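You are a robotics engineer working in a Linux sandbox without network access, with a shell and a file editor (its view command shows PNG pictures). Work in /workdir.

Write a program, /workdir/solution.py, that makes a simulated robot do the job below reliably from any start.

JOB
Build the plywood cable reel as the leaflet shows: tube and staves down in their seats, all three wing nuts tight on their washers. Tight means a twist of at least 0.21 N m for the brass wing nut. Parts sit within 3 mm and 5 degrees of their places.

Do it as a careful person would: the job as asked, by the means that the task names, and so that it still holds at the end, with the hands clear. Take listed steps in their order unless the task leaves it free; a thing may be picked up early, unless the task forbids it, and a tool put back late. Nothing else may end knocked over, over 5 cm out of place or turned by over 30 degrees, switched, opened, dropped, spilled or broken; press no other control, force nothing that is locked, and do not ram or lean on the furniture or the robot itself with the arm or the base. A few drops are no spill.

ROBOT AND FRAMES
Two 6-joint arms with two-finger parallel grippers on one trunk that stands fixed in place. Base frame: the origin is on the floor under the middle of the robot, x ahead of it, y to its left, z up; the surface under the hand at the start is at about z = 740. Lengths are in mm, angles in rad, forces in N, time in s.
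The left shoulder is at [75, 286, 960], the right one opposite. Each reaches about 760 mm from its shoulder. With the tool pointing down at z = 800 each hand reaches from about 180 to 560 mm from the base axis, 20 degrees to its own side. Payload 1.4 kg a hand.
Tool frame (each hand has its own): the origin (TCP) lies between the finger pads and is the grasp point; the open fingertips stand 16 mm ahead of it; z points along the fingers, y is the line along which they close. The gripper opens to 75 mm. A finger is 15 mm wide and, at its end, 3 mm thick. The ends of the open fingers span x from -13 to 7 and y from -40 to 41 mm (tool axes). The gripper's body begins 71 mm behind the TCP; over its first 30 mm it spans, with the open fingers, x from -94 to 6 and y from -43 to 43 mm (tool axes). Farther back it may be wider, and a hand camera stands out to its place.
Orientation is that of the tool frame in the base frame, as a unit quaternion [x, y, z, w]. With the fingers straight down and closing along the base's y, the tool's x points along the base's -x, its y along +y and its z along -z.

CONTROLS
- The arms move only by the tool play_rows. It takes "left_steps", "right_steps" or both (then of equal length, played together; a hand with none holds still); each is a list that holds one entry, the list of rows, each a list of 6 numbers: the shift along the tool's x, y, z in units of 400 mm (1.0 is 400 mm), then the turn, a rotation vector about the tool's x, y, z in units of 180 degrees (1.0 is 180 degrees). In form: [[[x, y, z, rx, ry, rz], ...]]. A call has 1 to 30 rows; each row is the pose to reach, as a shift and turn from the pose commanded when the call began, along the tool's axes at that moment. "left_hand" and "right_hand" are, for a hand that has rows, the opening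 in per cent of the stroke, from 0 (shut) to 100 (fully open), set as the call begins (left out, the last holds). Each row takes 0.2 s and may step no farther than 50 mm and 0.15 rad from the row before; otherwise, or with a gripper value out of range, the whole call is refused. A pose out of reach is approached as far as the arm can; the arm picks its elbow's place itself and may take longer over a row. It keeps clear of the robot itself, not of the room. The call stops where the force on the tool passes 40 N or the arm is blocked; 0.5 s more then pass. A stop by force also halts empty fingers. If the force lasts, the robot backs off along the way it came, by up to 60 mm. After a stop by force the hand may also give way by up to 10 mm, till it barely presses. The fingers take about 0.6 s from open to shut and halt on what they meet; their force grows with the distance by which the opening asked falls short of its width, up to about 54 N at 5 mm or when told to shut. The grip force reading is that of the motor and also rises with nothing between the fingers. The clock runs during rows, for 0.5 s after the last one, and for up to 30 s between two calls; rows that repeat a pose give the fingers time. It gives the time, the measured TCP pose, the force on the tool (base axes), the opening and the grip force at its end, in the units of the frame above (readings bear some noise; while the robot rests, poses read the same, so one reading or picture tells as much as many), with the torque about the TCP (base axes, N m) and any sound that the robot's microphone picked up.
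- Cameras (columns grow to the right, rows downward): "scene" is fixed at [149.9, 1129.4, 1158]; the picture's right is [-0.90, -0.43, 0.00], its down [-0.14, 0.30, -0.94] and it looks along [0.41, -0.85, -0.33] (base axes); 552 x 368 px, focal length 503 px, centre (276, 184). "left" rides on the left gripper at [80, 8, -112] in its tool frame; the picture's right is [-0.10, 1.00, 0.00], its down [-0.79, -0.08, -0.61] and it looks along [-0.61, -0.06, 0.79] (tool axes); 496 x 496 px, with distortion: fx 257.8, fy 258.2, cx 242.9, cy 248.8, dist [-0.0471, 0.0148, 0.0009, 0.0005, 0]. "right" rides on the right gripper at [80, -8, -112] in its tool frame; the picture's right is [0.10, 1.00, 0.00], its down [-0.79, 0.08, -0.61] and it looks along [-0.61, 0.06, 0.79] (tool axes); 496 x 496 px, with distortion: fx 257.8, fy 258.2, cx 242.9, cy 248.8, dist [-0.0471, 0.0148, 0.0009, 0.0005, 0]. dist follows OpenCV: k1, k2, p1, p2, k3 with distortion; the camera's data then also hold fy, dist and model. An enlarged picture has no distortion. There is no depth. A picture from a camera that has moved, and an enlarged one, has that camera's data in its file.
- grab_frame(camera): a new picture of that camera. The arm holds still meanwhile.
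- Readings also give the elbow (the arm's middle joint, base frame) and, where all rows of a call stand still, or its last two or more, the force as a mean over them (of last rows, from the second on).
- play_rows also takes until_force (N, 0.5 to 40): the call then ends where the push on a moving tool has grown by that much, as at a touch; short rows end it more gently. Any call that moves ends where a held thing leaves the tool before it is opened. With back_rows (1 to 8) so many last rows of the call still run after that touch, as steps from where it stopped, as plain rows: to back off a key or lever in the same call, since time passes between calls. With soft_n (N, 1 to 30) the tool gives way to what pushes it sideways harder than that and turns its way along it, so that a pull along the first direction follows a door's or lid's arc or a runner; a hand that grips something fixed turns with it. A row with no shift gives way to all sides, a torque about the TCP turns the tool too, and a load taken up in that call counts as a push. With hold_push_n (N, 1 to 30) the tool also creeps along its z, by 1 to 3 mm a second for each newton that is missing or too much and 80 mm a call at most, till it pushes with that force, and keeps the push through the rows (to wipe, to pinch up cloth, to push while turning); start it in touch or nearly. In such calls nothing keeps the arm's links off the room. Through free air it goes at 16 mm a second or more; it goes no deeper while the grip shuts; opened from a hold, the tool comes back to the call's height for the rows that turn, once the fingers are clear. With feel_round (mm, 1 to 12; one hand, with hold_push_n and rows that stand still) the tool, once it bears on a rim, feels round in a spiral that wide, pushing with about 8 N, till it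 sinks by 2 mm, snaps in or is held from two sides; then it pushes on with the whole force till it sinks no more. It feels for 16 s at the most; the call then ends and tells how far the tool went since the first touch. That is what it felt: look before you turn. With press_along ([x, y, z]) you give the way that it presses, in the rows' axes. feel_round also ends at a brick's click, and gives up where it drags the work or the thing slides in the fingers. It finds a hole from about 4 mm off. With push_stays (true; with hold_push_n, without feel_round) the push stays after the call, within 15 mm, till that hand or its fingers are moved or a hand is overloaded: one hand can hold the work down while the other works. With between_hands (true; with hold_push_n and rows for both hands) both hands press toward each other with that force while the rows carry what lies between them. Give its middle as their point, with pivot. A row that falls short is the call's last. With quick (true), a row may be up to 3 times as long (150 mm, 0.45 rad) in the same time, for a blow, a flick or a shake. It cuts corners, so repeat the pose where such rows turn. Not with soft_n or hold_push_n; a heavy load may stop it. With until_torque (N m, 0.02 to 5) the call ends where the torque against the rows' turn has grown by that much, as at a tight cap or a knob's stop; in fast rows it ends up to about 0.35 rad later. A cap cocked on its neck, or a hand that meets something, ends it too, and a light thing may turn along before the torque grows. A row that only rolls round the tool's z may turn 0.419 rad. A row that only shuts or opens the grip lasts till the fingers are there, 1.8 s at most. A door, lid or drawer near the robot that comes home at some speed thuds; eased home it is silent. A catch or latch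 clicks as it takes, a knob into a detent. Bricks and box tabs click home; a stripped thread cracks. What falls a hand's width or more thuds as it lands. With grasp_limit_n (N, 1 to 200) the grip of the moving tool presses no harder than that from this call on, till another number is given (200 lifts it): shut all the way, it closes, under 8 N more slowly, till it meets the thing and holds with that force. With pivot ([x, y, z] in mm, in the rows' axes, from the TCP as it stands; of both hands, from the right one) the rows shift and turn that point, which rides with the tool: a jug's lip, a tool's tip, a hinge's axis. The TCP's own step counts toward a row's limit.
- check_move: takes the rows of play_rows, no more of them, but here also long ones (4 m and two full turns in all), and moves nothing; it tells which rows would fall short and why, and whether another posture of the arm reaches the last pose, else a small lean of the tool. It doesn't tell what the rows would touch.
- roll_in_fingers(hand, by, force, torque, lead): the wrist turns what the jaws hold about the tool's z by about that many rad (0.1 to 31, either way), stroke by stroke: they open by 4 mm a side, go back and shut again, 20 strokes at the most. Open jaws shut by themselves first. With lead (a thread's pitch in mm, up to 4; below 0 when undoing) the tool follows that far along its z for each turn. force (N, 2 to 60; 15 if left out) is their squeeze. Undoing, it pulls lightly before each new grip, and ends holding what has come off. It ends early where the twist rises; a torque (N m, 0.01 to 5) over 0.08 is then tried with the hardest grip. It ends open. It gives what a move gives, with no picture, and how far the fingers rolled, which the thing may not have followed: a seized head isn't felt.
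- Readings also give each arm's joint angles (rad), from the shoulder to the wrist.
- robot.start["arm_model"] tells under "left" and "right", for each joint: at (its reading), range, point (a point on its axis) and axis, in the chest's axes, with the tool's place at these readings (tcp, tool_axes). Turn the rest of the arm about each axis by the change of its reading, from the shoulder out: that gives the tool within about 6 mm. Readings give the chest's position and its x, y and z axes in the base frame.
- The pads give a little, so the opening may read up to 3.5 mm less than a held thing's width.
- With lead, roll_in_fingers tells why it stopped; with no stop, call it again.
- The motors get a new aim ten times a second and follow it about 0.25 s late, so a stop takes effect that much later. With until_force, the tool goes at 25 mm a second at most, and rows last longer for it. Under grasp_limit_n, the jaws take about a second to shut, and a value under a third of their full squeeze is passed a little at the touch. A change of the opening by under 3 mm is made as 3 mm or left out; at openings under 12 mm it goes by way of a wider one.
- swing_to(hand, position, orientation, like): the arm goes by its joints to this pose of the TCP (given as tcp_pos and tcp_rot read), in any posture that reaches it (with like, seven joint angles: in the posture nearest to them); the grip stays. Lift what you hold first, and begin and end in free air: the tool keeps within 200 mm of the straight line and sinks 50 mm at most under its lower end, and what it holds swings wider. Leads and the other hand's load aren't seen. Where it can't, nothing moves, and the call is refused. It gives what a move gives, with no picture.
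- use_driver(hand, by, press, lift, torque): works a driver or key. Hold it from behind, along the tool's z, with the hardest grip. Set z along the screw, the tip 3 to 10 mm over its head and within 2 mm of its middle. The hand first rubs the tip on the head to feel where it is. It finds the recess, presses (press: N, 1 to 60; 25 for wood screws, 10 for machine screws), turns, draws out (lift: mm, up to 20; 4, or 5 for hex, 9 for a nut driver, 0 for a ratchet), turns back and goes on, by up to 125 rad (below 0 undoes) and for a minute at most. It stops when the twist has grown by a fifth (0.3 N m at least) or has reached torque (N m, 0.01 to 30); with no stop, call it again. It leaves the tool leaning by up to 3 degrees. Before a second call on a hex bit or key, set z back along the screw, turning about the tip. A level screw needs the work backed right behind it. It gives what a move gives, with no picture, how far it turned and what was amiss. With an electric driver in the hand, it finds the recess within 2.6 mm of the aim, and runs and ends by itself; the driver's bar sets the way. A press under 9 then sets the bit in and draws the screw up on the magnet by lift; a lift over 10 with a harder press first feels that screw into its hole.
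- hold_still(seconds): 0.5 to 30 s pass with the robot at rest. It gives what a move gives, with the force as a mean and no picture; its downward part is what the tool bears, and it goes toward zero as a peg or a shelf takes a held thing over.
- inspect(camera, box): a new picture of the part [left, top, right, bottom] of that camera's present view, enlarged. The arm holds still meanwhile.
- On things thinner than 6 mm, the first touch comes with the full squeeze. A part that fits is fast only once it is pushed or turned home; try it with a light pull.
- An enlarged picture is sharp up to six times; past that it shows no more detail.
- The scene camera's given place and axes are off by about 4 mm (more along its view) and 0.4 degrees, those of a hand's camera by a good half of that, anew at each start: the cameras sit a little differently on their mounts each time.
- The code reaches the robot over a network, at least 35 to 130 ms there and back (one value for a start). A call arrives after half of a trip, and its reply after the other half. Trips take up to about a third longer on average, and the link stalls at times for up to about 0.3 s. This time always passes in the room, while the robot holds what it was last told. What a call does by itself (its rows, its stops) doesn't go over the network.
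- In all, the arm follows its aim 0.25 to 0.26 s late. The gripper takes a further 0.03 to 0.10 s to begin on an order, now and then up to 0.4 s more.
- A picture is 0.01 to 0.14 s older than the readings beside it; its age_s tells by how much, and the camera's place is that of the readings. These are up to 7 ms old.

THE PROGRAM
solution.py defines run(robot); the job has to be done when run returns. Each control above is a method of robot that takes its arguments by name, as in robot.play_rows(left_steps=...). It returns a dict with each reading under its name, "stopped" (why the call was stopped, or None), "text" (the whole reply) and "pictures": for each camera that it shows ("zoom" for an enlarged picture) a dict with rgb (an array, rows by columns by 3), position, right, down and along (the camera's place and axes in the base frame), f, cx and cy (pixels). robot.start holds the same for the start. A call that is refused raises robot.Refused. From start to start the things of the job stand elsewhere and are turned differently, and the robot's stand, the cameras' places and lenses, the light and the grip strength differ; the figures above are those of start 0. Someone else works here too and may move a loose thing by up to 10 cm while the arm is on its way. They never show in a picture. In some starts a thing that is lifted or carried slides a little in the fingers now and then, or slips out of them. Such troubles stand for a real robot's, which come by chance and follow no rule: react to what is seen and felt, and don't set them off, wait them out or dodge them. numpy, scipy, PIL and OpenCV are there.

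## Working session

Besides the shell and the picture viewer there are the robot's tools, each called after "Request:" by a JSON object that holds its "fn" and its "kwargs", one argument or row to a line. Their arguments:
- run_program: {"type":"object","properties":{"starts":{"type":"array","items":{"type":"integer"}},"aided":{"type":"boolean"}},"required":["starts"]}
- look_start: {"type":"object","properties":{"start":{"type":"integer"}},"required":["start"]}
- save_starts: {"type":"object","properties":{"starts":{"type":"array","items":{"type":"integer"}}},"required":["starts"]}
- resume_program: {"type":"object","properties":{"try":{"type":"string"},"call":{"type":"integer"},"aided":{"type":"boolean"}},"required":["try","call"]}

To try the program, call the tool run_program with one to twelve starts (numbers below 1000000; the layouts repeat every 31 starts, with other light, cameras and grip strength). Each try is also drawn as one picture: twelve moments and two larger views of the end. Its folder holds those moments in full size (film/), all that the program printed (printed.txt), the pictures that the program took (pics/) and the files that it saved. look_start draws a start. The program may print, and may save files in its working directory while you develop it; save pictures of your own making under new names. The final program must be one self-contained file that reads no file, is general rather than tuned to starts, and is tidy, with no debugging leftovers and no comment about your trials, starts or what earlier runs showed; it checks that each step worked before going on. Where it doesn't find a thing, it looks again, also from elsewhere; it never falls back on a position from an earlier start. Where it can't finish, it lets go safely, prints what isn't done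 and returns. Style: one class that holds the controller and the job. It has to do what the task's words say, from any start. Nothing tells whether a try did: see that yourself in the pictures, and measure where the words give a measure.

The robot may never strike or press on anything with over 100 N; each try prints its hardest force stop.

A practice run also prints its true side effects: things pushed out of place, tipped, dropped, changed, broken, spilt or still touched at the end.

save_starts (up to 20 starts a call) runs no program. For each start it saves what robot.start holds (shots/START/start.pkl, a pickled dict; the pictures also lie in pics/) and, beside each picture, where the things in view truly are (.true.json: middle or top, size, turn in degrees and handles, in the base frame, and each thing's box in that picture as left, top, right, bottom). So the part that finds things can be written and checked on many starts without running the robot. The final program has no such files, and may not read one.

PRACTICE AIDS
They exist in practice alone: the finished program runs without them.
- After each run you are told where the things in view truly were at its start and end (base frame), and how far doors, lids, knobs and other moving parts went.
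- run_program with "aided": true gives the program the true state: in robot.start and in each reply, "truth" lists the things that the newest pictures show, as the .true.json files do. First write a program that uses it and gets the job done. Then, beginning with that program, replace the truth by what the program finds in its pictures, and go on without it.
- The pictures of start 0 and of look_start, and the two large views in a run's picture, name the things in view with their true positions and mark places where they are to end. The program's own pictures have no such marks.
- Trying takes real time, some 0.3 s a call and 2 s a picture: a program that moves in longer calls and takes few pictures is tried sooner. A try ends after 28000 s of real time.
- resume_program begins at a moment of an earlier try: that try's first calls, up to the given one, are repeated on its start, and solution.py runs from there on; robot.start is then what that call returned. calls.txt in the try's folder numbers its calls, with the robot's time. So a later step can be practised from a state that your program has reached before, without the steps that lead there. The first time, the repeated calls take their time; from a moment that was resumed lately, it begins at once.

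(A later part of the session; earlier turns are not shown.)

Request:
{"fn": "run_program", "kwargs": {
  "starts": [1,7,13,20],
  "aided": true
}}

```text
start 1: the program ran to its end; ended at 399 s after 312 calls; force stops 0; side effects: none; picture: runs/030_start1/film.png
truly, at the start (base frame, mm): bottom flange with tie rods middle [487.0, 203.0, 820.0], turned 90.0 degrees; arbor tube middle [599.0, 383.0, 808.0], turned 141.0 degrees; drum stave middle [318.0, -300.0, 803.0], turned -173.0 degrees; drum stave middle [447.0, -316.0, 803.0], turned 30.0 degrees; drum stave middle [548.0, -256.0, 803.0], turned -1.0 degrees; top flange middle [392.0, 563.0, 763.0], turned -172.0 degrees; hub plate middle [603.0, -90.0, 748.0], turned -92.0 degrees; wide washer middle [412.0, -4.0, 757.0], turned -101.0 degrees; wide washer middle [403.0, -47.0, 757.0], turned -101.0 degrees; wide washer middle [394.0, -90.0, 757.0], turned -101.0 degrees; brass wing nut middle [494.0, -93.0, 745.0], turned 113.0 degrees; brass wing nut middle [358.0, -167.0, 745.0], turned 96.0 degrees; brass wing nut middle [333.0, 132.0, 745.0], turned 81.0 degrees; hardware board middle [369.0, -40.0, 748.0], turned -101.0 degrees
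truly, at the end (base frame, mm): bottom flange with tie rods middle [464.0, 252.0, 820.0], turned 92.0 degrees; arbor tube middle [464.0, 253.0, 814.0], turned 112.0 degrees; drum stave middle [489.0, 300.0, 809.0], turned 62.0 degrees; drum stave middle [410.0, 250.0, 809.0], turned -178.0 degrees; top flange middle [463.0, 252.0, 875.0], turned -148.0 degrees; hub plate middle [464.0, 252.0, 892.0], turned -27.0 degrees; wide washer middle [486.0, 295.0, 887.0], turned -82.0 degrees; wide washer middle [489.0, 212.0, 887.0], turned -159.0 degrees; brass wing nut middle [494.0, -93.0, 745.0], turned 113.0 degrees; brass wing nut middle [358.0, -167.0, 745.0], turned 96.0 degrees; brass wing nut middle [333.0, 132.0, 745.0], turned 81.0 degrees; flange rest middle [433.0, 482.0, 752.0], turned -68.0 degrees
no way to move the stave 1
not done: nut 0, nut 1, nut 2

start 7: the program ran to its end; ended at 437 s after 320 calls; force stops 0; side effects: none; picture: runs/030_start7/film.png
truly, at the start (base frame, mm): bottom flange with tie rods middle [491.0, 184.0, 820.0], turned -92.0 degrees; arbor tube middle [699.0, 236.0, 808.0], turned -97.0 degrees; drum stave middle [333.0, -247.0, 803.0], turned 111.0 degrees; drum stave middle [470.0, -277.0, 803.0], turned -13.0 degrees; drum stave middle [592.0, -280.0, 803.0], turned -20.0 degrees; top flange middle [437.0, 558.0, 767.0], turned -32.0 degrees; hub plate middle [616.0, -98.0, 748.0], turned 33.0 degrees; wide washer middle [404.0, -23.0, 757.0], turned -81.0 degrees; wide washer middle [411.0, -67.0, 757.0], turned -81.0 degrees; wide washer middle [417.0, -110.0, 757.0], turned -81.0 degrees; brass wing nut middle [313.0, 192.0, 745.0], turned -100.0 degrees; brass wing nut middle [259.0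, -135.0, 745.0], turned -36.0 degrees; brass wing nut middle [298.0, 128.0, 745.0], turned 178.0 degrees; hardware board middle [376.0, -72.0, 748.0], turned -81.0 degrees; flange rest middle [407.0, 492.0, 752.0], turned -96.0 degrees
truly, at the end (base frame, mm): bottom flange with tie rods middle [435.0, 248.0, 820.0], turned -82.0 degrees; arbor tube middle [435.0, 248.0, 814.0], turned -27.0 degrees; drum stave middle [488.0, 256.0, 809.0], turned 8.0 degrees; drum stave middle [401.0, 291.0, 809.0], turned 128.0 degrees; top flange middle [435.0, 248.0, 875.0], turned 38.0 degrees; hub plate middle [434.0, 248.0, 892.0], turned 38.0 degrees; wide washer middle [417.0, 203.0, 887.0], turned -56.0 degrees; wide washer middle [482.0, 255.0, 887.0], turned -163.0 degrees; wide washer middle [405.0, 286.0, 887.0], turned -28.0 degrees; brass wing nut middle [312.0, 29.0, 745.0], turned 160.0 degrees; brass wing nut middle [259.0, -135.0, 745.0], turned -36.0 degrees; brass wing nut middle [298.0, 128.0, 745.0], turned 178.0 degrees; flange rest middle [406.0, 492.0, 752.0], turned -96.0 degrees
not done: nut 0, nut 1, nut 2

start 13: the program ran to its end; ended at 662 s after 595 calls; force stops 0; side effects: none; picture: runs/030_start13/film.png
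truly, at the start (base frame, mm): bottom flange with tie rods middle [491.0, 210.0, 820.0], turned 86.0 degrees; arbor tube middle [643.0, 414.0, 808.0], turned -153.0 degrees; drum stave middle [249.0, -194.0, 803.0], turned -13.0 degrees; drum stave middle [435.0, -190.0, 803.0], turned 59.0 degrees; drum stave middle [582.0, -193.0, 803.0], turned 60.0 degrees; top flange middle [383.0, 517.0, 768.0], turned -96.0 degrees; hub plate middle [572.0, -22.0, 748.0], turned -91.0 degrees; wide washer middle [360.0, 11.0, 757.0], turned -87.0 degrees; wide washer middle [362.0, -33.0, 757.0], turned -87.0 degrees; wide washer middle [365.0, -77.0, 757.0], turned -87.0 degrees; brass wing nut middle [295.0, 99.0, 745.0], turned 161.0 degrees; brass wing nut middle [321.0, -260.0, 745.0], turned -31.0 degrees; brass wing nut middle [264.0, 211.0, 745.0], turned -105.0 degrees; hardware board middle [328.0, -35.0, 748.0], turned -87.0 degrees
truly, at the end (base frame, mm): bottom flange with tie rods middle [457.0, 218.0, 820.0], turned 85.0 degrees; arbor tube middle [457.0, 218.0, 814.0], turned 164.0 degrees; drum stave middle [480.0, 168.0, 809.0], turned -65.0 degrees; drum stave middle [403.0, 222.0, 809.0], turned 175.0 degrees; top flange middle [457.0, 217.0, 875.0], turned -155.0 degrees; hub plate middle [458.0, 218.0, 892.0], turned -155.0 degrees; wide washer middle [410.0, 222.0, 887.0], turned -27.0 degrees; wide washer middle [485.0, 257.0, 887.0], turned -119.0 degrees; wide washer middle [478.0, 174.0, 887.0], turned -24.0 degrees; brass wing nut middle [295.0, 99.0, 745.0], turned 161.0 degrees; brass wing nut middle [321.0, -260.0, 745.0], turned -31.0 degrees; brass wing nut middle [264.0, 211.0, 745.0], turned -105.0 degrees; flange rest middle [383.0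, 517.0, 752.0], turned -96.0 degrees
the washer 0 doesn't go in
not done: nut 0, nut 1, nut 2

start 20: the program ran to its end; ended at 393 s after 292 calls; force stops 0; side effects: none; picture: runs/030_start20/film.png
truly, at the start (base frame, mm): bottom flange with tie rods middle [460.0, 209.0, 820.0], turned 2.0 degrees; arbor tube middle [649.0, 292.0, 808.0], turned -135.0 degrees; drum stave middle [339.0, -207.0, 803.0], turned 21.0 degrees; drum stave middle [512.0, -305.0, 803.0], turned 9.0 degrees; drum stave middle [649.0, -257.0, 803.0], turned 5.0 degrees; top flange middle [486.0, 539.0, 768.0], turned -82.0 degrees; hub plate middle [585.0, -16.0, 748.0], turned 82.0 degrees; wide washer middle [383.0, 6.0, 757.0], turned -82.0 degrees; wide washer middle [389.0, -38.0, 757.0], turned -82.0 degrees; wide washer middle [395.0, -81.0, 757.0], turned -82.0 degrees; brass wing nut middle [501.0, -150.0, 745.0], turned 13.0 degrees; brass wing nut middle [478.0, -89.0, 745.0], turned -153.0 degrees; brass wing nut middle [434.0, -166.0, 745.0], turned 153.0 degrees; hardware board middle [354.0, -42.0, 748.0], turned -82.0 degrees
truly, at the end (base frame, mm): bottom flange with tie rods middle [436.0, 208.0, 820.0], turned -1.0 degrees; arbor tube middle [436.0, 209.0, 814.0], turned -118.0 degrees; drum stave middle [437.0, 262.0, 809.0], turned 89.0 degrees; drum stave middle [388.0, 182.0, 809.0], turned -151.0 degrees; top flange middle [436.0, 208.0, 875.0], turned -1.0 degrees; hub plate middle [435.0, 208.0, 892.0], turned 119.0 degrees; wide washer middle [393.0, 185.0, 887.0], turned -23.0 degrees; wide washer middle [437.0, 256.0, 887.0], turned -37.0 degrees; wide washer middle [477.0, 183.0, 887.0], turned -51.0 degrees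; brass wing nut middle [501.0, -150.0, 745.0], turned 13.0 degrees; brass wing nut middle [478.0, -89.0, 745.0], turned -153.0 degrees; brass wing nut middle [434.0, -166.0, 745.0], turned 153.0 degrees; flange rest middle [486.0, 539.0, 752.0], turned -82.0 degrees
not done: nut 0, nut 1, nut 2
```

```bash
cd /workdir && ls && wc -l src/*.py && ls runs | tail -20
```

```text
bak
build.sh
dev
kin0.py
pics
runs
shots
snaps
solution.py
src
start0
v
   186 src/a_geo.py
   283 src/b_shapes.py
   189 src/c_vision.py
   210 src/d_estimate.py
   358 src/e_look.py
   240 src/f_move.py
   254 src/g_plan.py
   293 src/h_handle.py
   102 src/i_nuts.py
   185 src/j_job.py
   119 src/z_dev.py
  2419 total
025_start14
025_start15
025_start16
025_start17
025_start18
025_start19
025_start20
025_start21
025_start22
025_start23
026_start26
026_start27
026_start29
026_start30
027_start30
028_start27
030_start1
030_start13
030_start20
030_start7
```

```bash
cd /workdir && cp -r src bak/030 && cat src/a_geo.py src/b_shapes.py
```

```text
"""Builds the plywood cable reel: tube, staves, top flange, hub plate, washers and wing nuts.

Lengths are in mm and angles in rad. A pose is a 4 x 4 matrix, a twist is a shift followed by a rotation vector.
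"""
import re
from functools import lru_cache
from types import SimpleNamespace

import cv2
import numpy as np
from scipy import ndimage
from scipy.sparse.csgraph import dijkstra
from scipy.spatial import ConvexHull
from scipy.spatial.distance import cdist
from scipy.spatial.transform import Rotation

PI = np.pi
EYE = np.eye(4)
UP = np.array([0.0, 0.0, 1.0])
THIRDS = np.arange(3) * 2 * PI / 3
TABLE = 740.0


# ---------------------------------------------------------------- rigid motions

def twist(x):
    """The pose, or array of poses, of one twist or an array of twists."""
    x = np.asarray(x, float)
    T = np.zeros(x.shape[:-1] + (4, 4))
    T[..., :3, :3] = Rotation.from_rotvec(x[..., 3:].reshape(-1, 3)).as_matrix().reshape(x.shape[:-1] + (3, 3))
    T[..., :3, 3] = x[..., :3]
    T[..., 3, 3] = 1
    return T


def untwist(T):
    turn = Rotation.from_matrix(T[..., :3, :3].reshape(-1, 3, 3)).as_rotvec().reshape(T.shape[:-2] + (3,))
    return np.concatenate([T[..., :3, 3], turn], -1)


def shift(x=0.0, y=0.0, z=0.0):
    T = np.tile(EYE, np.broadcast(x, y, z).shape + (1, 1))
    T[..., 0, 3], T[..., 1, 3], T[..., 2, 3] = x, y, z
    return T


def turn(axis, angle):
    """Rotation about the axis "x", "y" or "z"."""
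    i, j = {"x": (1, 2), "y": (2, 0), "z": (0, 1)}[axis]
    T = np.tile(EYE, np.shape(angle) + (1, 1))
    T[..., i, i] = T[..., j, j] = np.cos(angle)
    T[..., j, i] = np.sin(angle)
    T[..., i, j] = -T[..., j, i]
    return T


def invert(T):
    inverse = np.zeros_like(T)
    inverse[..., :3, :3] = np.swapaxes(T[..., :3, :3], -1, -2)
    inverse[..., :3, 3:] = -inverse[..., :3, :3] @ T[..., :3, 3:]
    inverse[..., 3, 3] = 1
    return inverse


def carry(T, points):
    """The points (n x 3) as seen from outside the pose or poses T."""
    return points @ np.swapaxes(T[..., :3, :3], -1, -2) + T[..., None, :3, 3]


def spot(T, point):
    return T[..., :3, :3] @ point + T[..., :3, 3]


def adjoint(T):
    R = T[:3, :3]
    return np.block([[R, np.cross(np.eye(3), T[:3, 3]) @ R], [np.zeros((3, 3)), R]])


def dot(a, b):
    return np.einsum("...i,...i->...", a, b)


def norm(v):
    return np.sqrt(dot(v, v))


def unit(v):
    return v / (norm(v)[..., None] + 1e-12)


def polar(radius, angle, z=0.0):
    return np.stack(np.broadcast_arrays(radius * np.cos(angle), radius * np.sin(angle), z), -1)


def segment_distance(points, start, end):
    share = np.clip(dot(points - start, end - start) / (dot(end - start, end - start) + 1e-9), 0, 1)
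    return norm(points - start - share[..., None] * (end - start))


def wrap(angle, period=2 * PI):
    return (angle + period / 2) % period - period / 2


# ---------------------------------------------------------------- the arm
# Joints: base yaw, shoulder, elbow, wrist pitch, wrist yaw, roll; signed so that both arms share one model.

SIDE = {"left": 1, "right": -1}
LOWEST = np.array([-2.0, -1.536, -1.12, -1.536, -1.536, -2.059])
HIGHEST = np.array([2.0, 2.059, 1.483, 1.536, 1.536, 2.059])
STIFFNESS = np.array([80.0, 80.0, 80.0, 10.0, 10.0, 10.0])
JOINT_AXES = "zyyyzx"
LINKS = [shift(), shift(20), shift(0, 0, 264), shift(245, 0, 60), shift(74), shift()]
FLANGE_TO_TOOL = shift(166.3, 0, -44) @ turn("y", PI / 2)
LINK_MASSES = [0.15, 1.3, 1.0, 0.45, 0.4, 0.6]
LINK_CENTRES = np.array([[0, 0, -10], [0, 0, 132], [125, 0, 53], [55, 0, 16], [1, 0, 0], [71, 0, -4.0]])


def arm_frames(q):
    """The poses of the six links and of the tool over the arm's base."""
    frames, T = [], EYE
    for i in range(6):
        T = T @ LINKS[i] @ turn(JOINT_AXES[i], q[..., i])
        frames.append(T)
    return frames + [T @ FLANGE_TO_TOOL]


def arm_screws(q):
    """The twist of the tool, in its own axes, for a unit turn of each joint (6 x 6)."""
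    frames = arm_frames(q)
    seen = invert(frames[6]) @ np.array(frames[:6])
    axes = np.array([T[:3, "xyz".index(a)] for T, a in zip(seen, JOINT_AXES)])
    return np.vstack([np.cross(seen[:, :3, 3], axes).T, axes.T])


def arm_joints(T):
    """The joints that put the tool at T over the arm's base; NaN out of reach."""
    wrist = T[..., :3, 3] - 166.3 * T[..., :3, 2] - 44 * T[..., :3, 0]
    base = np.arctan2(wrist[..., 1], wrist[..., 0])
    T = turn("z", -base) @ T
    yaw = np.arcsin(np.clip(T[..., 1, 2], -1, 1))
    pitch = wrap(np.arctan2(-T[..., 2, 2], T[..., 0, 2]) - PI / 3) + PI / 3
    out = np.hypot(wrist[..., 0], wrist[..., 1]) - 20 - 74 * np.cos(pitch)
    height = wrist[..., 2] + 74 * np.sin(pitch)
    span = np.hypot(out, height)
    cosine = (264 ** 2 + span ** 2 - 245 ** 2 - 60 ** 2) / (2 * 264 * span)
    shoulder = np.arctan2(out, height) - np.arccos(np.where(np.abs(cosine) < 1, cosine, np.nan))
    forearm = np.arctan2(264 * np.cos(shoulder) - height, out - 264 * np.sin(shoulder)) + np.arctan2(60, 245)
    T = turn("z", -yaw) @ turn("y", -pitch) @ T
    roll = np.arctan2(T[..., 1, 0], -T[..., 2, 0])
    return np.stack([base, shoulder, wrap(forearm - shoulder), wrap(pitch - forearm), yaw, roll], -1)


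def subdivided(start, end, pace):
    """The fewest even rows from one set of joints to another that keep within pace times a row's limits."""
    for count in range(1, 200):
        rows = np.linspace(start, end, count + 1)
        tools = arm_frames(rows)[6]
        steps = untwist(invert(tools[:-1]) @ tools[1:])
        if max(norm(steps[:, :3]).max() / 48, norm(steps[:, 3:]).max() / 0.146) < pace:
            break
    return rows[1:]


def joint_slack(q):
    """How far the nearest joint is from its end; negative out of reach."""
    return np.nan_to_num(np.minimum(q - LOWEST, HIGHEST - q).min(-1), nan=-1.0)


def weight_torques(q, mass=0.0, centre=np.zeros(3)):
    """The joint torques (N m) that the arm's own weight exerts, and those of a mass at a point of the tool."""
    frames = arm_frames(q)
    places = [spot(T, c) for T, c in zip(frames, LINK_CENTRES)]
    load = spot(frames[6], centre)
    own, carried = [], []
    for i, name in enumerate(JOINT_AXES):
        origin, lever = frames[i][..., :3, 3], np.cross(frames[i][..., :3, "xyz".index(name)], UP) * 9.81e-3
        own.append(sum(m * dot(p - origin, lever) for m, p in zip(LINK_MASSES[i:], places[i:])))
        carried.append(mass * dot(load - origin, lever))
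    return np.stack(own, -1), np.stack(carried, -1)


def pointing(position, heading, lean=0.0, roll=0.0):
    """The tool pointing down, leaning outward in the direction heading, and rolled about its own z."""
    return shift(*position) @ turn("z", heading) @ turn("y", PI - lean) @ turn("z", roll)


# ---------------------------------------------------------------- solids
# A solid has a signed distance, convex parts that cover it, and edge samples: rows of place, tangent and the normals of the two faces.
# A shape's edges have a fifth row, with the widths of those faces.

def ring(inner, outer, low, high, at=(0, 0, 0), heading=0.0, half=PI, cut=None):
    """An upright disc, ring or sector of a ring; with cut, a "blind" or "through" one taken out of what came before it."""
    frame = shift(*at) @ turn("z", heading)
    bottom, top = low - 30 * (cut == "through"), high + 30 * bool(cut)

    def distance(p):
        x, y = p[..., 0] - at[0], p[..., 1] - at[1]
        radius = np.hypot(x, y)
        side = np.maximum(radius - outer, inner - radius) if inner else radius - outer
        if half < PI:
            along, across = x * frame[0, 0] + y * frame[1, 0], np.abs(y * frame[0, 0] - x * frame[1, 0])
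            side = np.maximum(side, across * np.cos(half) - along * np.sin(half))
        end = np.maximum(bottom - p[..., 2], p[..., 2] - top)
        return np.minimum(np.maximum(side, end), 0) + np.hypot(np.maximum(side, 0), np.maximum(end, 0))

    def edges(step):
        rows, outward = [], -1 if cut else 1
        for radius, sign in ((outer, outward), (inner, -outward))[:2 if inner else 1]:
            count = max(16, int(2 * half * radius / step))
            for angle in half * ((2 * np.arange(count) + 1) / count - 1):
                out, along = polar(1, angle), polar(1, angle + PI / 2)
                rows += [(radius * out + z * UP, along, sign * out, cap * UP) for z, cap in ((low, -1), (high, 1))]
        if not cut:
            count = max(12, int(2 * half * outer / 5))
            for angle in half * ((2 * np.arange(count) + 1) / count - 1):
                rows += line(polar(outer, angle, low), polar(outer, angle, high),
                             polar(1, angle - half / count), polar(1, angle + half / count), 1.5 * step)
        for end in (-1, 1) if half < PI and not cut else ():
            face, out = polar(1, end * (half + PI / 2)), polar(1, end * half)
            for radius, sign in ((outer, 1), (inner, -1)):
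                rows += line(radius * out + low * UP, radius * out + high * UP, face, sign * out, step)
            for z, cap in ((low, -1), (high, 1)):
                rows += line(inner * out + z * UP, outer * out + z * UP, face, cap * UP, min(step, 2.5))
        rows = np.array(rows) @ frame[:3, :3].T
        rows[:, 0] += at
        return rows

    count = 4 if half < PI else 1
    parts = [polar(np.array([inner, outer])[:, None, None], heading + np.linspace(-half, half, 25)[i:i + 24 // count + 1, None],
                   np.array([low, high])).reshape(-1, 3) + at for i in range(0, 24, 24 // count)]
    return SimpleNamespace(distance=distance, edges=edges, cut=cut, parts=parts)


def block(corners):
    """The convex hull of the corners."""
    corners = np.array(corners, float)
    hull = ConvexHull(corners)
    planes = np.unique(hull.equations.round(5), axis=0)

    def edges(step):
        rows = []
        for i, (simplex, neighbours) in enumerate(zip(hull.simplices, hull.neighbors)):
            for k, j in enumerate(neighbours):
                a, b = hull.equations[[i, j], :3]
                if i < j and a @ b < 0.999:
                    rows += line(*corners[np.delete(simplex, k)], a, b, step)
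        return np.array(rows)

    return SimpleNamespace(distance=lambda p: (p @ planes[:, :3].T + planes[:, 3]).max(-1), edges=edges, cut=None,
                           parts=[corners])


def box(xs, ys, zs):
    return block([(x, y, z) for x in xs for y in ys for z in zs])


def line(start, end, normal_a, normal_b, step):
    count = max(1, round(norm(end - start) / step))
    return [(start + (end - start) * (i + 0.5) / count, unit(end - start), normal_a, normal_b) for i in range(count)]


def make_shape(solids, step, grasps, **traits):
    """Joins solids into the model of a thing, with its true edges and some points inside it."""
    def distance(p):
        result = solids[0].distance(p)
        for solid in solids[1:]:
            result = np.maximum(result, -solid.distance(p)) if solid.cut else np.minimum(result, solid.distance(p))
        return result

    edges = np.vstack([solid.edges(step) for solid in solids])
    place, _, a, b = edges.transpose(1, 0, 2)
    edges = edges[(distance(place + 0.5 * a) > 0.2) & (distance(place + 0.5 * b) > 0.2)
                  & (distance(place - 0.5 * (a + b)) < 0)]
    place, _, a, b = edges.transpose(1, 0, 2)
    depths = np.arange(0.5, 30, 0.5)[:, None, None]
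    widths = [np.cumprod(distance(place - 0.3 * own - depths * other) < 0, 0).sum(0) * 0.5 for own, other in ((a, b), (b, a))]
    edges = np.concatenate([edges, np.c_[widths[0], widths[1], np.zeros(len(edges))][:, None]], 1)
    low, high = place.min(0), place.max(0)
    samples = np.random.default_rng(0).uniform(low - 16, high + 16, (60000, 3))
    depth = distance(samples)
    inside, around = samples[depth < 0], samples[(depth > 7) & (depth < 16)]
    centre = inside.mean(0)
    return SimpleNamespace(distance=distance, edges=edges, low=low, high=high, inside=inside[:60], around=around[:200],
                           parts=[part for solid in solids if not solid.cut for part in solid.parts],
                           centre=centre, radius=norm(place - centre).max(), outline=thin(place, 1.5 * step),
                           grasps=grasps, **traits)


def thin(points, spacing):
    return points[np.unique(np.floor(points / spacing), axis=0, return_index=True)[1]]


# ---------------------------------------------------------------- the parts

PLY = 12.0
GROOVE = 6.0
ROD_TOP = 147.0
HUB_PLATE = 2.0
BOARD = 8.0
RIB = 8.0
FINGERTIP = 16.0
HEADINGS = np.arange(24) * PI / 12
# At this lean the wrist's middle stands right over the grasp, so it keeps its place while a nut is turned.
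NUT_LEAN = 0.26
ROD_PLACES = polar(48.0, THIRDS + PI / 3)
WOOD, BLUE, BRASS, STEEL, BARE = range(5)
TINTS = np.array([[1, 0, -0.5], [-1, 0, 1], [0.5, 0.5, -0.8], [0.2, 0.2, 0.6]])


def pinch(point, heading, lean, width, spare, cost=0.0, by_tips=False, floor=False, rest=EYE, final=True):
    """A grasp in a thing's frame, given for one of its rests. The point is the TCP, or by_tips the fingertips.

    With floor the fingertips stand on a surface there. Without a width, the thing turns as it likes in the jaws. The jaws
    come wider by spare; where that is negative, they hold by spreading in a hole.
    """
    pose = pointing(point, heading, lean)
    if by_tips or floor:
        x = 5 * np.sin(1.6 * lean)
        pose = shift(z=6 * abs(np.sin(lean)) - x * np.sin(lean)) @ pose @ shift(-x, 0, -FINGERTIP)
    return SimpleNamespace(pose=invert(rest) @ pose, up=rest[2, :3], width=width, opening=(width or 0) + spare, cost=cost,
                           shut=width + 9 if spare < 0 else 0, floor=floor, final=final)


def drive_holes():
    return [ring(0, 12.65, -PLY, 0, at, cut="through") for at in polar(105.0, THIRDS)]


def reel_shape():
    """The bottom flange with its rods; the origin is the middle of its upper face."""
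    solids = [ring(0, 134, -PLY, 0), *drive_holes(), ring(62.85, 75.05, -GROOVE, 0, cut="blind"),
              ring(0, 17.2, -GROOVE, 0, cut="blind"), ring(0, 13.3, -PLY, -GROOVE, cut="through")]
    solids += [ring(0, 2.8, 0, ROD_TOP - 22, at) for at in ROD_PLACES]
    grasps = [pinch(rod + 75 * UP, heading, lean, 5.6, 24) for rod in ROD_PLACES for heading in HEADINGS
              for lean in (0.6, 0.8, 1.0)]
    return make_shape(solids, 6.0, grasps, colour=WOOD, period=2 * PI / 3, mass=0.55, rests=[shift(z=PLY)])


def flange_shape():
    """What shows of either flange when other parts stand on it."""
    return make_shape([ring(0, 134, -PLY, 0), *drive_holes()], 6.0, [], colour=WOOD, period=2 * PI / 3, mass=0.0, rests=[shift(z=PLY)])


def rod_shape():
    """The threaded end of a rod; the origin is its tip."""
    solids = [block([*polar(3.0, HEADINGS, -22.0), *polar(3.0, HEADINGS, -1.2), *polar(1.85, HEADINGS)])]
    return make_shape(solids, 1.2, [], colour=STEEL, period=0, mass=0.0, rests=[])


def top_shape():
    solids = [ring(0, 134, -PLY, 0), *drive_holes(), ring(0, 16.45, -PLY, 0, cut="through")]
    solids += [ring(0, 3.6, -PLY, 0, at, cut="through") for at in ROD_PLACES]
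    grasps = [pinch(polar(7.8 * lean - 4.4, heading, -10.0), heading, lean, 18.5, -14, 4 * abs(lean - 0.35), by_tips=True)
              for heading in HEADINGS for lean in (0.2, 0.35, 0.5, 0.65, 0.8)]
    return make_shape(solids, 6.0, grasps, colour=WOOD, period=2 * PI / 3, mass=0.45, rests=[shift(z=37), shift(z=PLY)])


def stave_shape():
    """The origin is on the drum's axis, at the stave's foot."""
    grasps = [pinch(polar(68.5, angle, 115 + 3 * max(lean, 0)), angle + side * PI / 2, lean, 11.5, 18, abs(lean - 0.2))
              for angle in np.linspace(-0.8, 0.8, 9) for side in (-1, 1) for lean in np.arange(-0.5, 1.1, 0.25)]
    grasps += [pinch(polar(68.7, -0.9 * side, 113), side * (PI / 2 - 0.85), lean, 11, 18, 1.0)
               for side in (-1, 1) for lean in (0.75, 1.0, 1.2, 1.4, 1.57)]
    return make_shape([ring(64, 74, 0, 126, half=np.radians(57.8))], 5.0, grasps, colour=WOOD, period=2 * PI, mass=0.1,
                      rests=[EYE])


def tube_shape():
    grasps = [pinch(120 * UP, heading, lean, 32, 20, abs(lean - 0.2)) for heading in HEADINGS
              for lean in (-0.5, -0.25, 0, 0.25, 0.5, 0.75, 1.0, 1.2, 1.4, 1.57)]
    return make_shape([ring(12.6, 16, 0, 136)], 4.0, grasps, colour=STEEL, period=0, mass=0.06, rests=[EYE])


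def hub_shape():
    solids = [ring(0, 62, 0, HUB_PLATE), ring(0, 17, HUB_PLATE, 16), ring(0, 13.3, 0, 16, cut="through")]
    solids += [ring(0, 3.5, 0, HUB_PLATE, at, cut="through") for at in ROD_PLACES]
    grasps = [pinch(HUB_PLATE * UP, heading, lean, 34, 16, abs(lean - 0.2), floor=True) for heading in HEADINGS
              for lean in (-0.4, -0.2, 0, 0.2, 0.4, 0.6, 0.75, 0.85)]
    grasps += [pinch(polar(-3, heading, 7), heading, 0.95, 34, 16, 4.0, by_tips=True) for heading in HEADINGS]
    return make_shape(solids, 4.0, grasps, colour=BLUE, period=2 * PI / 3, mass=0.1, rests=[EYE])


def washer_shape():
    grasps = [pinch(-RIB * UP, heading, lean, 22, 14, 2 * abs(lean - 0.25), floor=True) for heading in HEADINGS
              for lean in (-0.2, 0, 0.2, 0.4, 0.6, 0.75)]
    grasps += [pinch(0 * UP, heading, 0.0, 22, 14, 20.0, floor=True) for heading in HEADINGS]
    return make_shape([ring(3.3, 11.5, 0, 2)], 1.8, grasps, colour=STEEL, period=0, mass=0.006, rests=[EYE])


def nut_shape():
    """The origin is the middle of the bearing face; the wings reach along y."""
    wing = [(6.8, 1.7), (13, 4.9), (16.5, 13.9), (14, 18), (9, 17), (4.9, 8.2)]
    solids = [block([*polar(7, HEADINGS), *polar(5.9, HEADINGS, 8)]), ring(0, 3.3, 0, 8, cut="through")]
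    solids += [block([(x, side * y, z) for y, z in wing for x in (-1.5, 1.5)]) for side in (-1, 1)]
    shape = make_shape(solids, 1.3, [], colour=BRASS, period=2 * PI, mass=0.012)
    shape.rests = [resting(shape, turn("y", np.radians(tilt))) for tilt in (113, 0, 161)]
    shape.grasps = [pinch(0 * UP, heading, NUT_LEAN, 13.5, 18, floor=True) for heading in (PI / 2, -PI / 2)]
    for rest in shape.rests:
        tips = spot(rest, 14 * UP) * [1, 1, 0]
        shape.grasps += [pinch(tips, heading, lean, 33, 14, 1.0, floor=True, rest=rest, final=False)
                         for heading in (0, PI) for lean in (0, 0.12) if rest is not shape.rests[1]]
        shape.grasps += [pinch(0 * UP, heading, lean, None, 50, 12.0, floor=True, rest=rest, final=False)
                         for heading in HEADINGS for lean in (0.3, 0.55, 0.8)]
    return shape


def board_shape():
    return make_shape([box((-65, 65), (-65, 65), (0, BOARD))], 6.0, [], colour=None, period=2 * PI, mass=0.2, rests=[EYE])


def ribs_shape():
    """The three ribs on the board that bear the washers, with a margin."""
    solids = [box((16, 54), (y - 6, y + 6), (0, BOARD + RIB - 0.5)) for y in (-44, 0, 44)]
    return make_shape(solids, 6.0, [], colour=None, period=2 * PI, mass=0.0, rests=[EYE])


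def resting(shape, attitude):
    """The attitude, shifted so that the shape lies on z = 0 with its centre over the origin."""
    centre = spot(attitude, shape.centre)
    return shift(-centre[0], -centre[1], -carry(attitude, shape.edges[:, 0])[:, 2].min()) @ attitude


def standing(shape, pose, rest, floor):
    """The pose nearest to the given one in which the shape lies in this rest on a level floor."""
    R = pose[:3, :3] @ rest[:3, :3].T
    yaw = np.arctan2(R[1, 0] - R[0, 1], R[0, 0] + R[1, 1])
    return shift(*spot(pose, shape.centre)[:2], floor) @ turn("z", yaw) @ shift(*-spot(rest, shape.centre)[:2]) @ rest


def kind_of(name):
    return name.split()[0]


# ---------------------------------------------------------------- the gripper

FINGER_SECTIONS = [(16, -5.6, 3), (5, -16, 5), (-11, -31, 8.5), (-25, -44, 14), (-38, -58, 19), (-51, -94, 26),
                   (-71, -94, 26)]
ARM_BALLS = [(1, (0, 0, z), 48) for z in (60, 130, 200, 264)] + [(2, (x, 0, 50), 42) for x in (50, 100, 150, 200, 245)]
ARM_BALLS += [(3, (30, 0, 10), 40), (3, (74, 0, 42), 36), (4, (0, 0, 0), 38), (5, (40, 0, 0), 36), (5, (72, 0, 0), 42)]
CAMERA_BALLS = 5


def gripper_pieces(opening):
    """The corners of the convex pieces of the gripper, in the tool's frame."""
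    pieces = []
    for side in (-1, 1):
        rims = [[(x, side * (opening / 2 + y), z) for x in (6, back) for y in (0, thickness)]
                for z, back, thickness in FINGER_SECTIONS]
        pieces += [np.array(a + b) for a, b in zip(rims, rims[1:])]
    for xs, ys, zs in (((-94, 6), (-44, 44), (-86, -71)), ((-73, -15), (-29, 29), (-170, -86))):
        pieces.append(np.array([(x, y, z) for x in xs for y in ys for z in zs], float))
    return pieces


@lru_cache(maxsize=None)
def gripper_balls(hand, opening):
    """Balls (x, y, z, radius) that cover the gripper and its camera; they are small near the fingertips."""
    balls = []
    depths, backs, thicknesses = np.array(FINGER_SECTIONS)[::-1].T
    for z in (16, 12, 7, 1, -6, -14, -23, -33, -44, -56, -67):
        back, thickness = np.interp(z, depths, backs), np.interp(z, depths, thicknesses)
        radius = thickness / 2
        count = int((6 - back - thickness) / max(4.0, 0.8 * thickness)) + 2
        for x in np.linspace(6 - radius, back + radius, count):
            balls += [(x, side * (opening / 2 + radius), min(z, FINGERTIP - radius), radius) for side in (-1, 1)]
    balls += [(x, y, -79, 14) for x in np.linspace(-82, -6, 5) for y in (-33, -11, 11, 33)]
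    balls += [(x, 8 * SIDE[hand], -118, 9) for x in (0, 18, 36, 54)] + [(82, 8 * SIDE[hand], -118, 16)]
    return np.array(balls)
```

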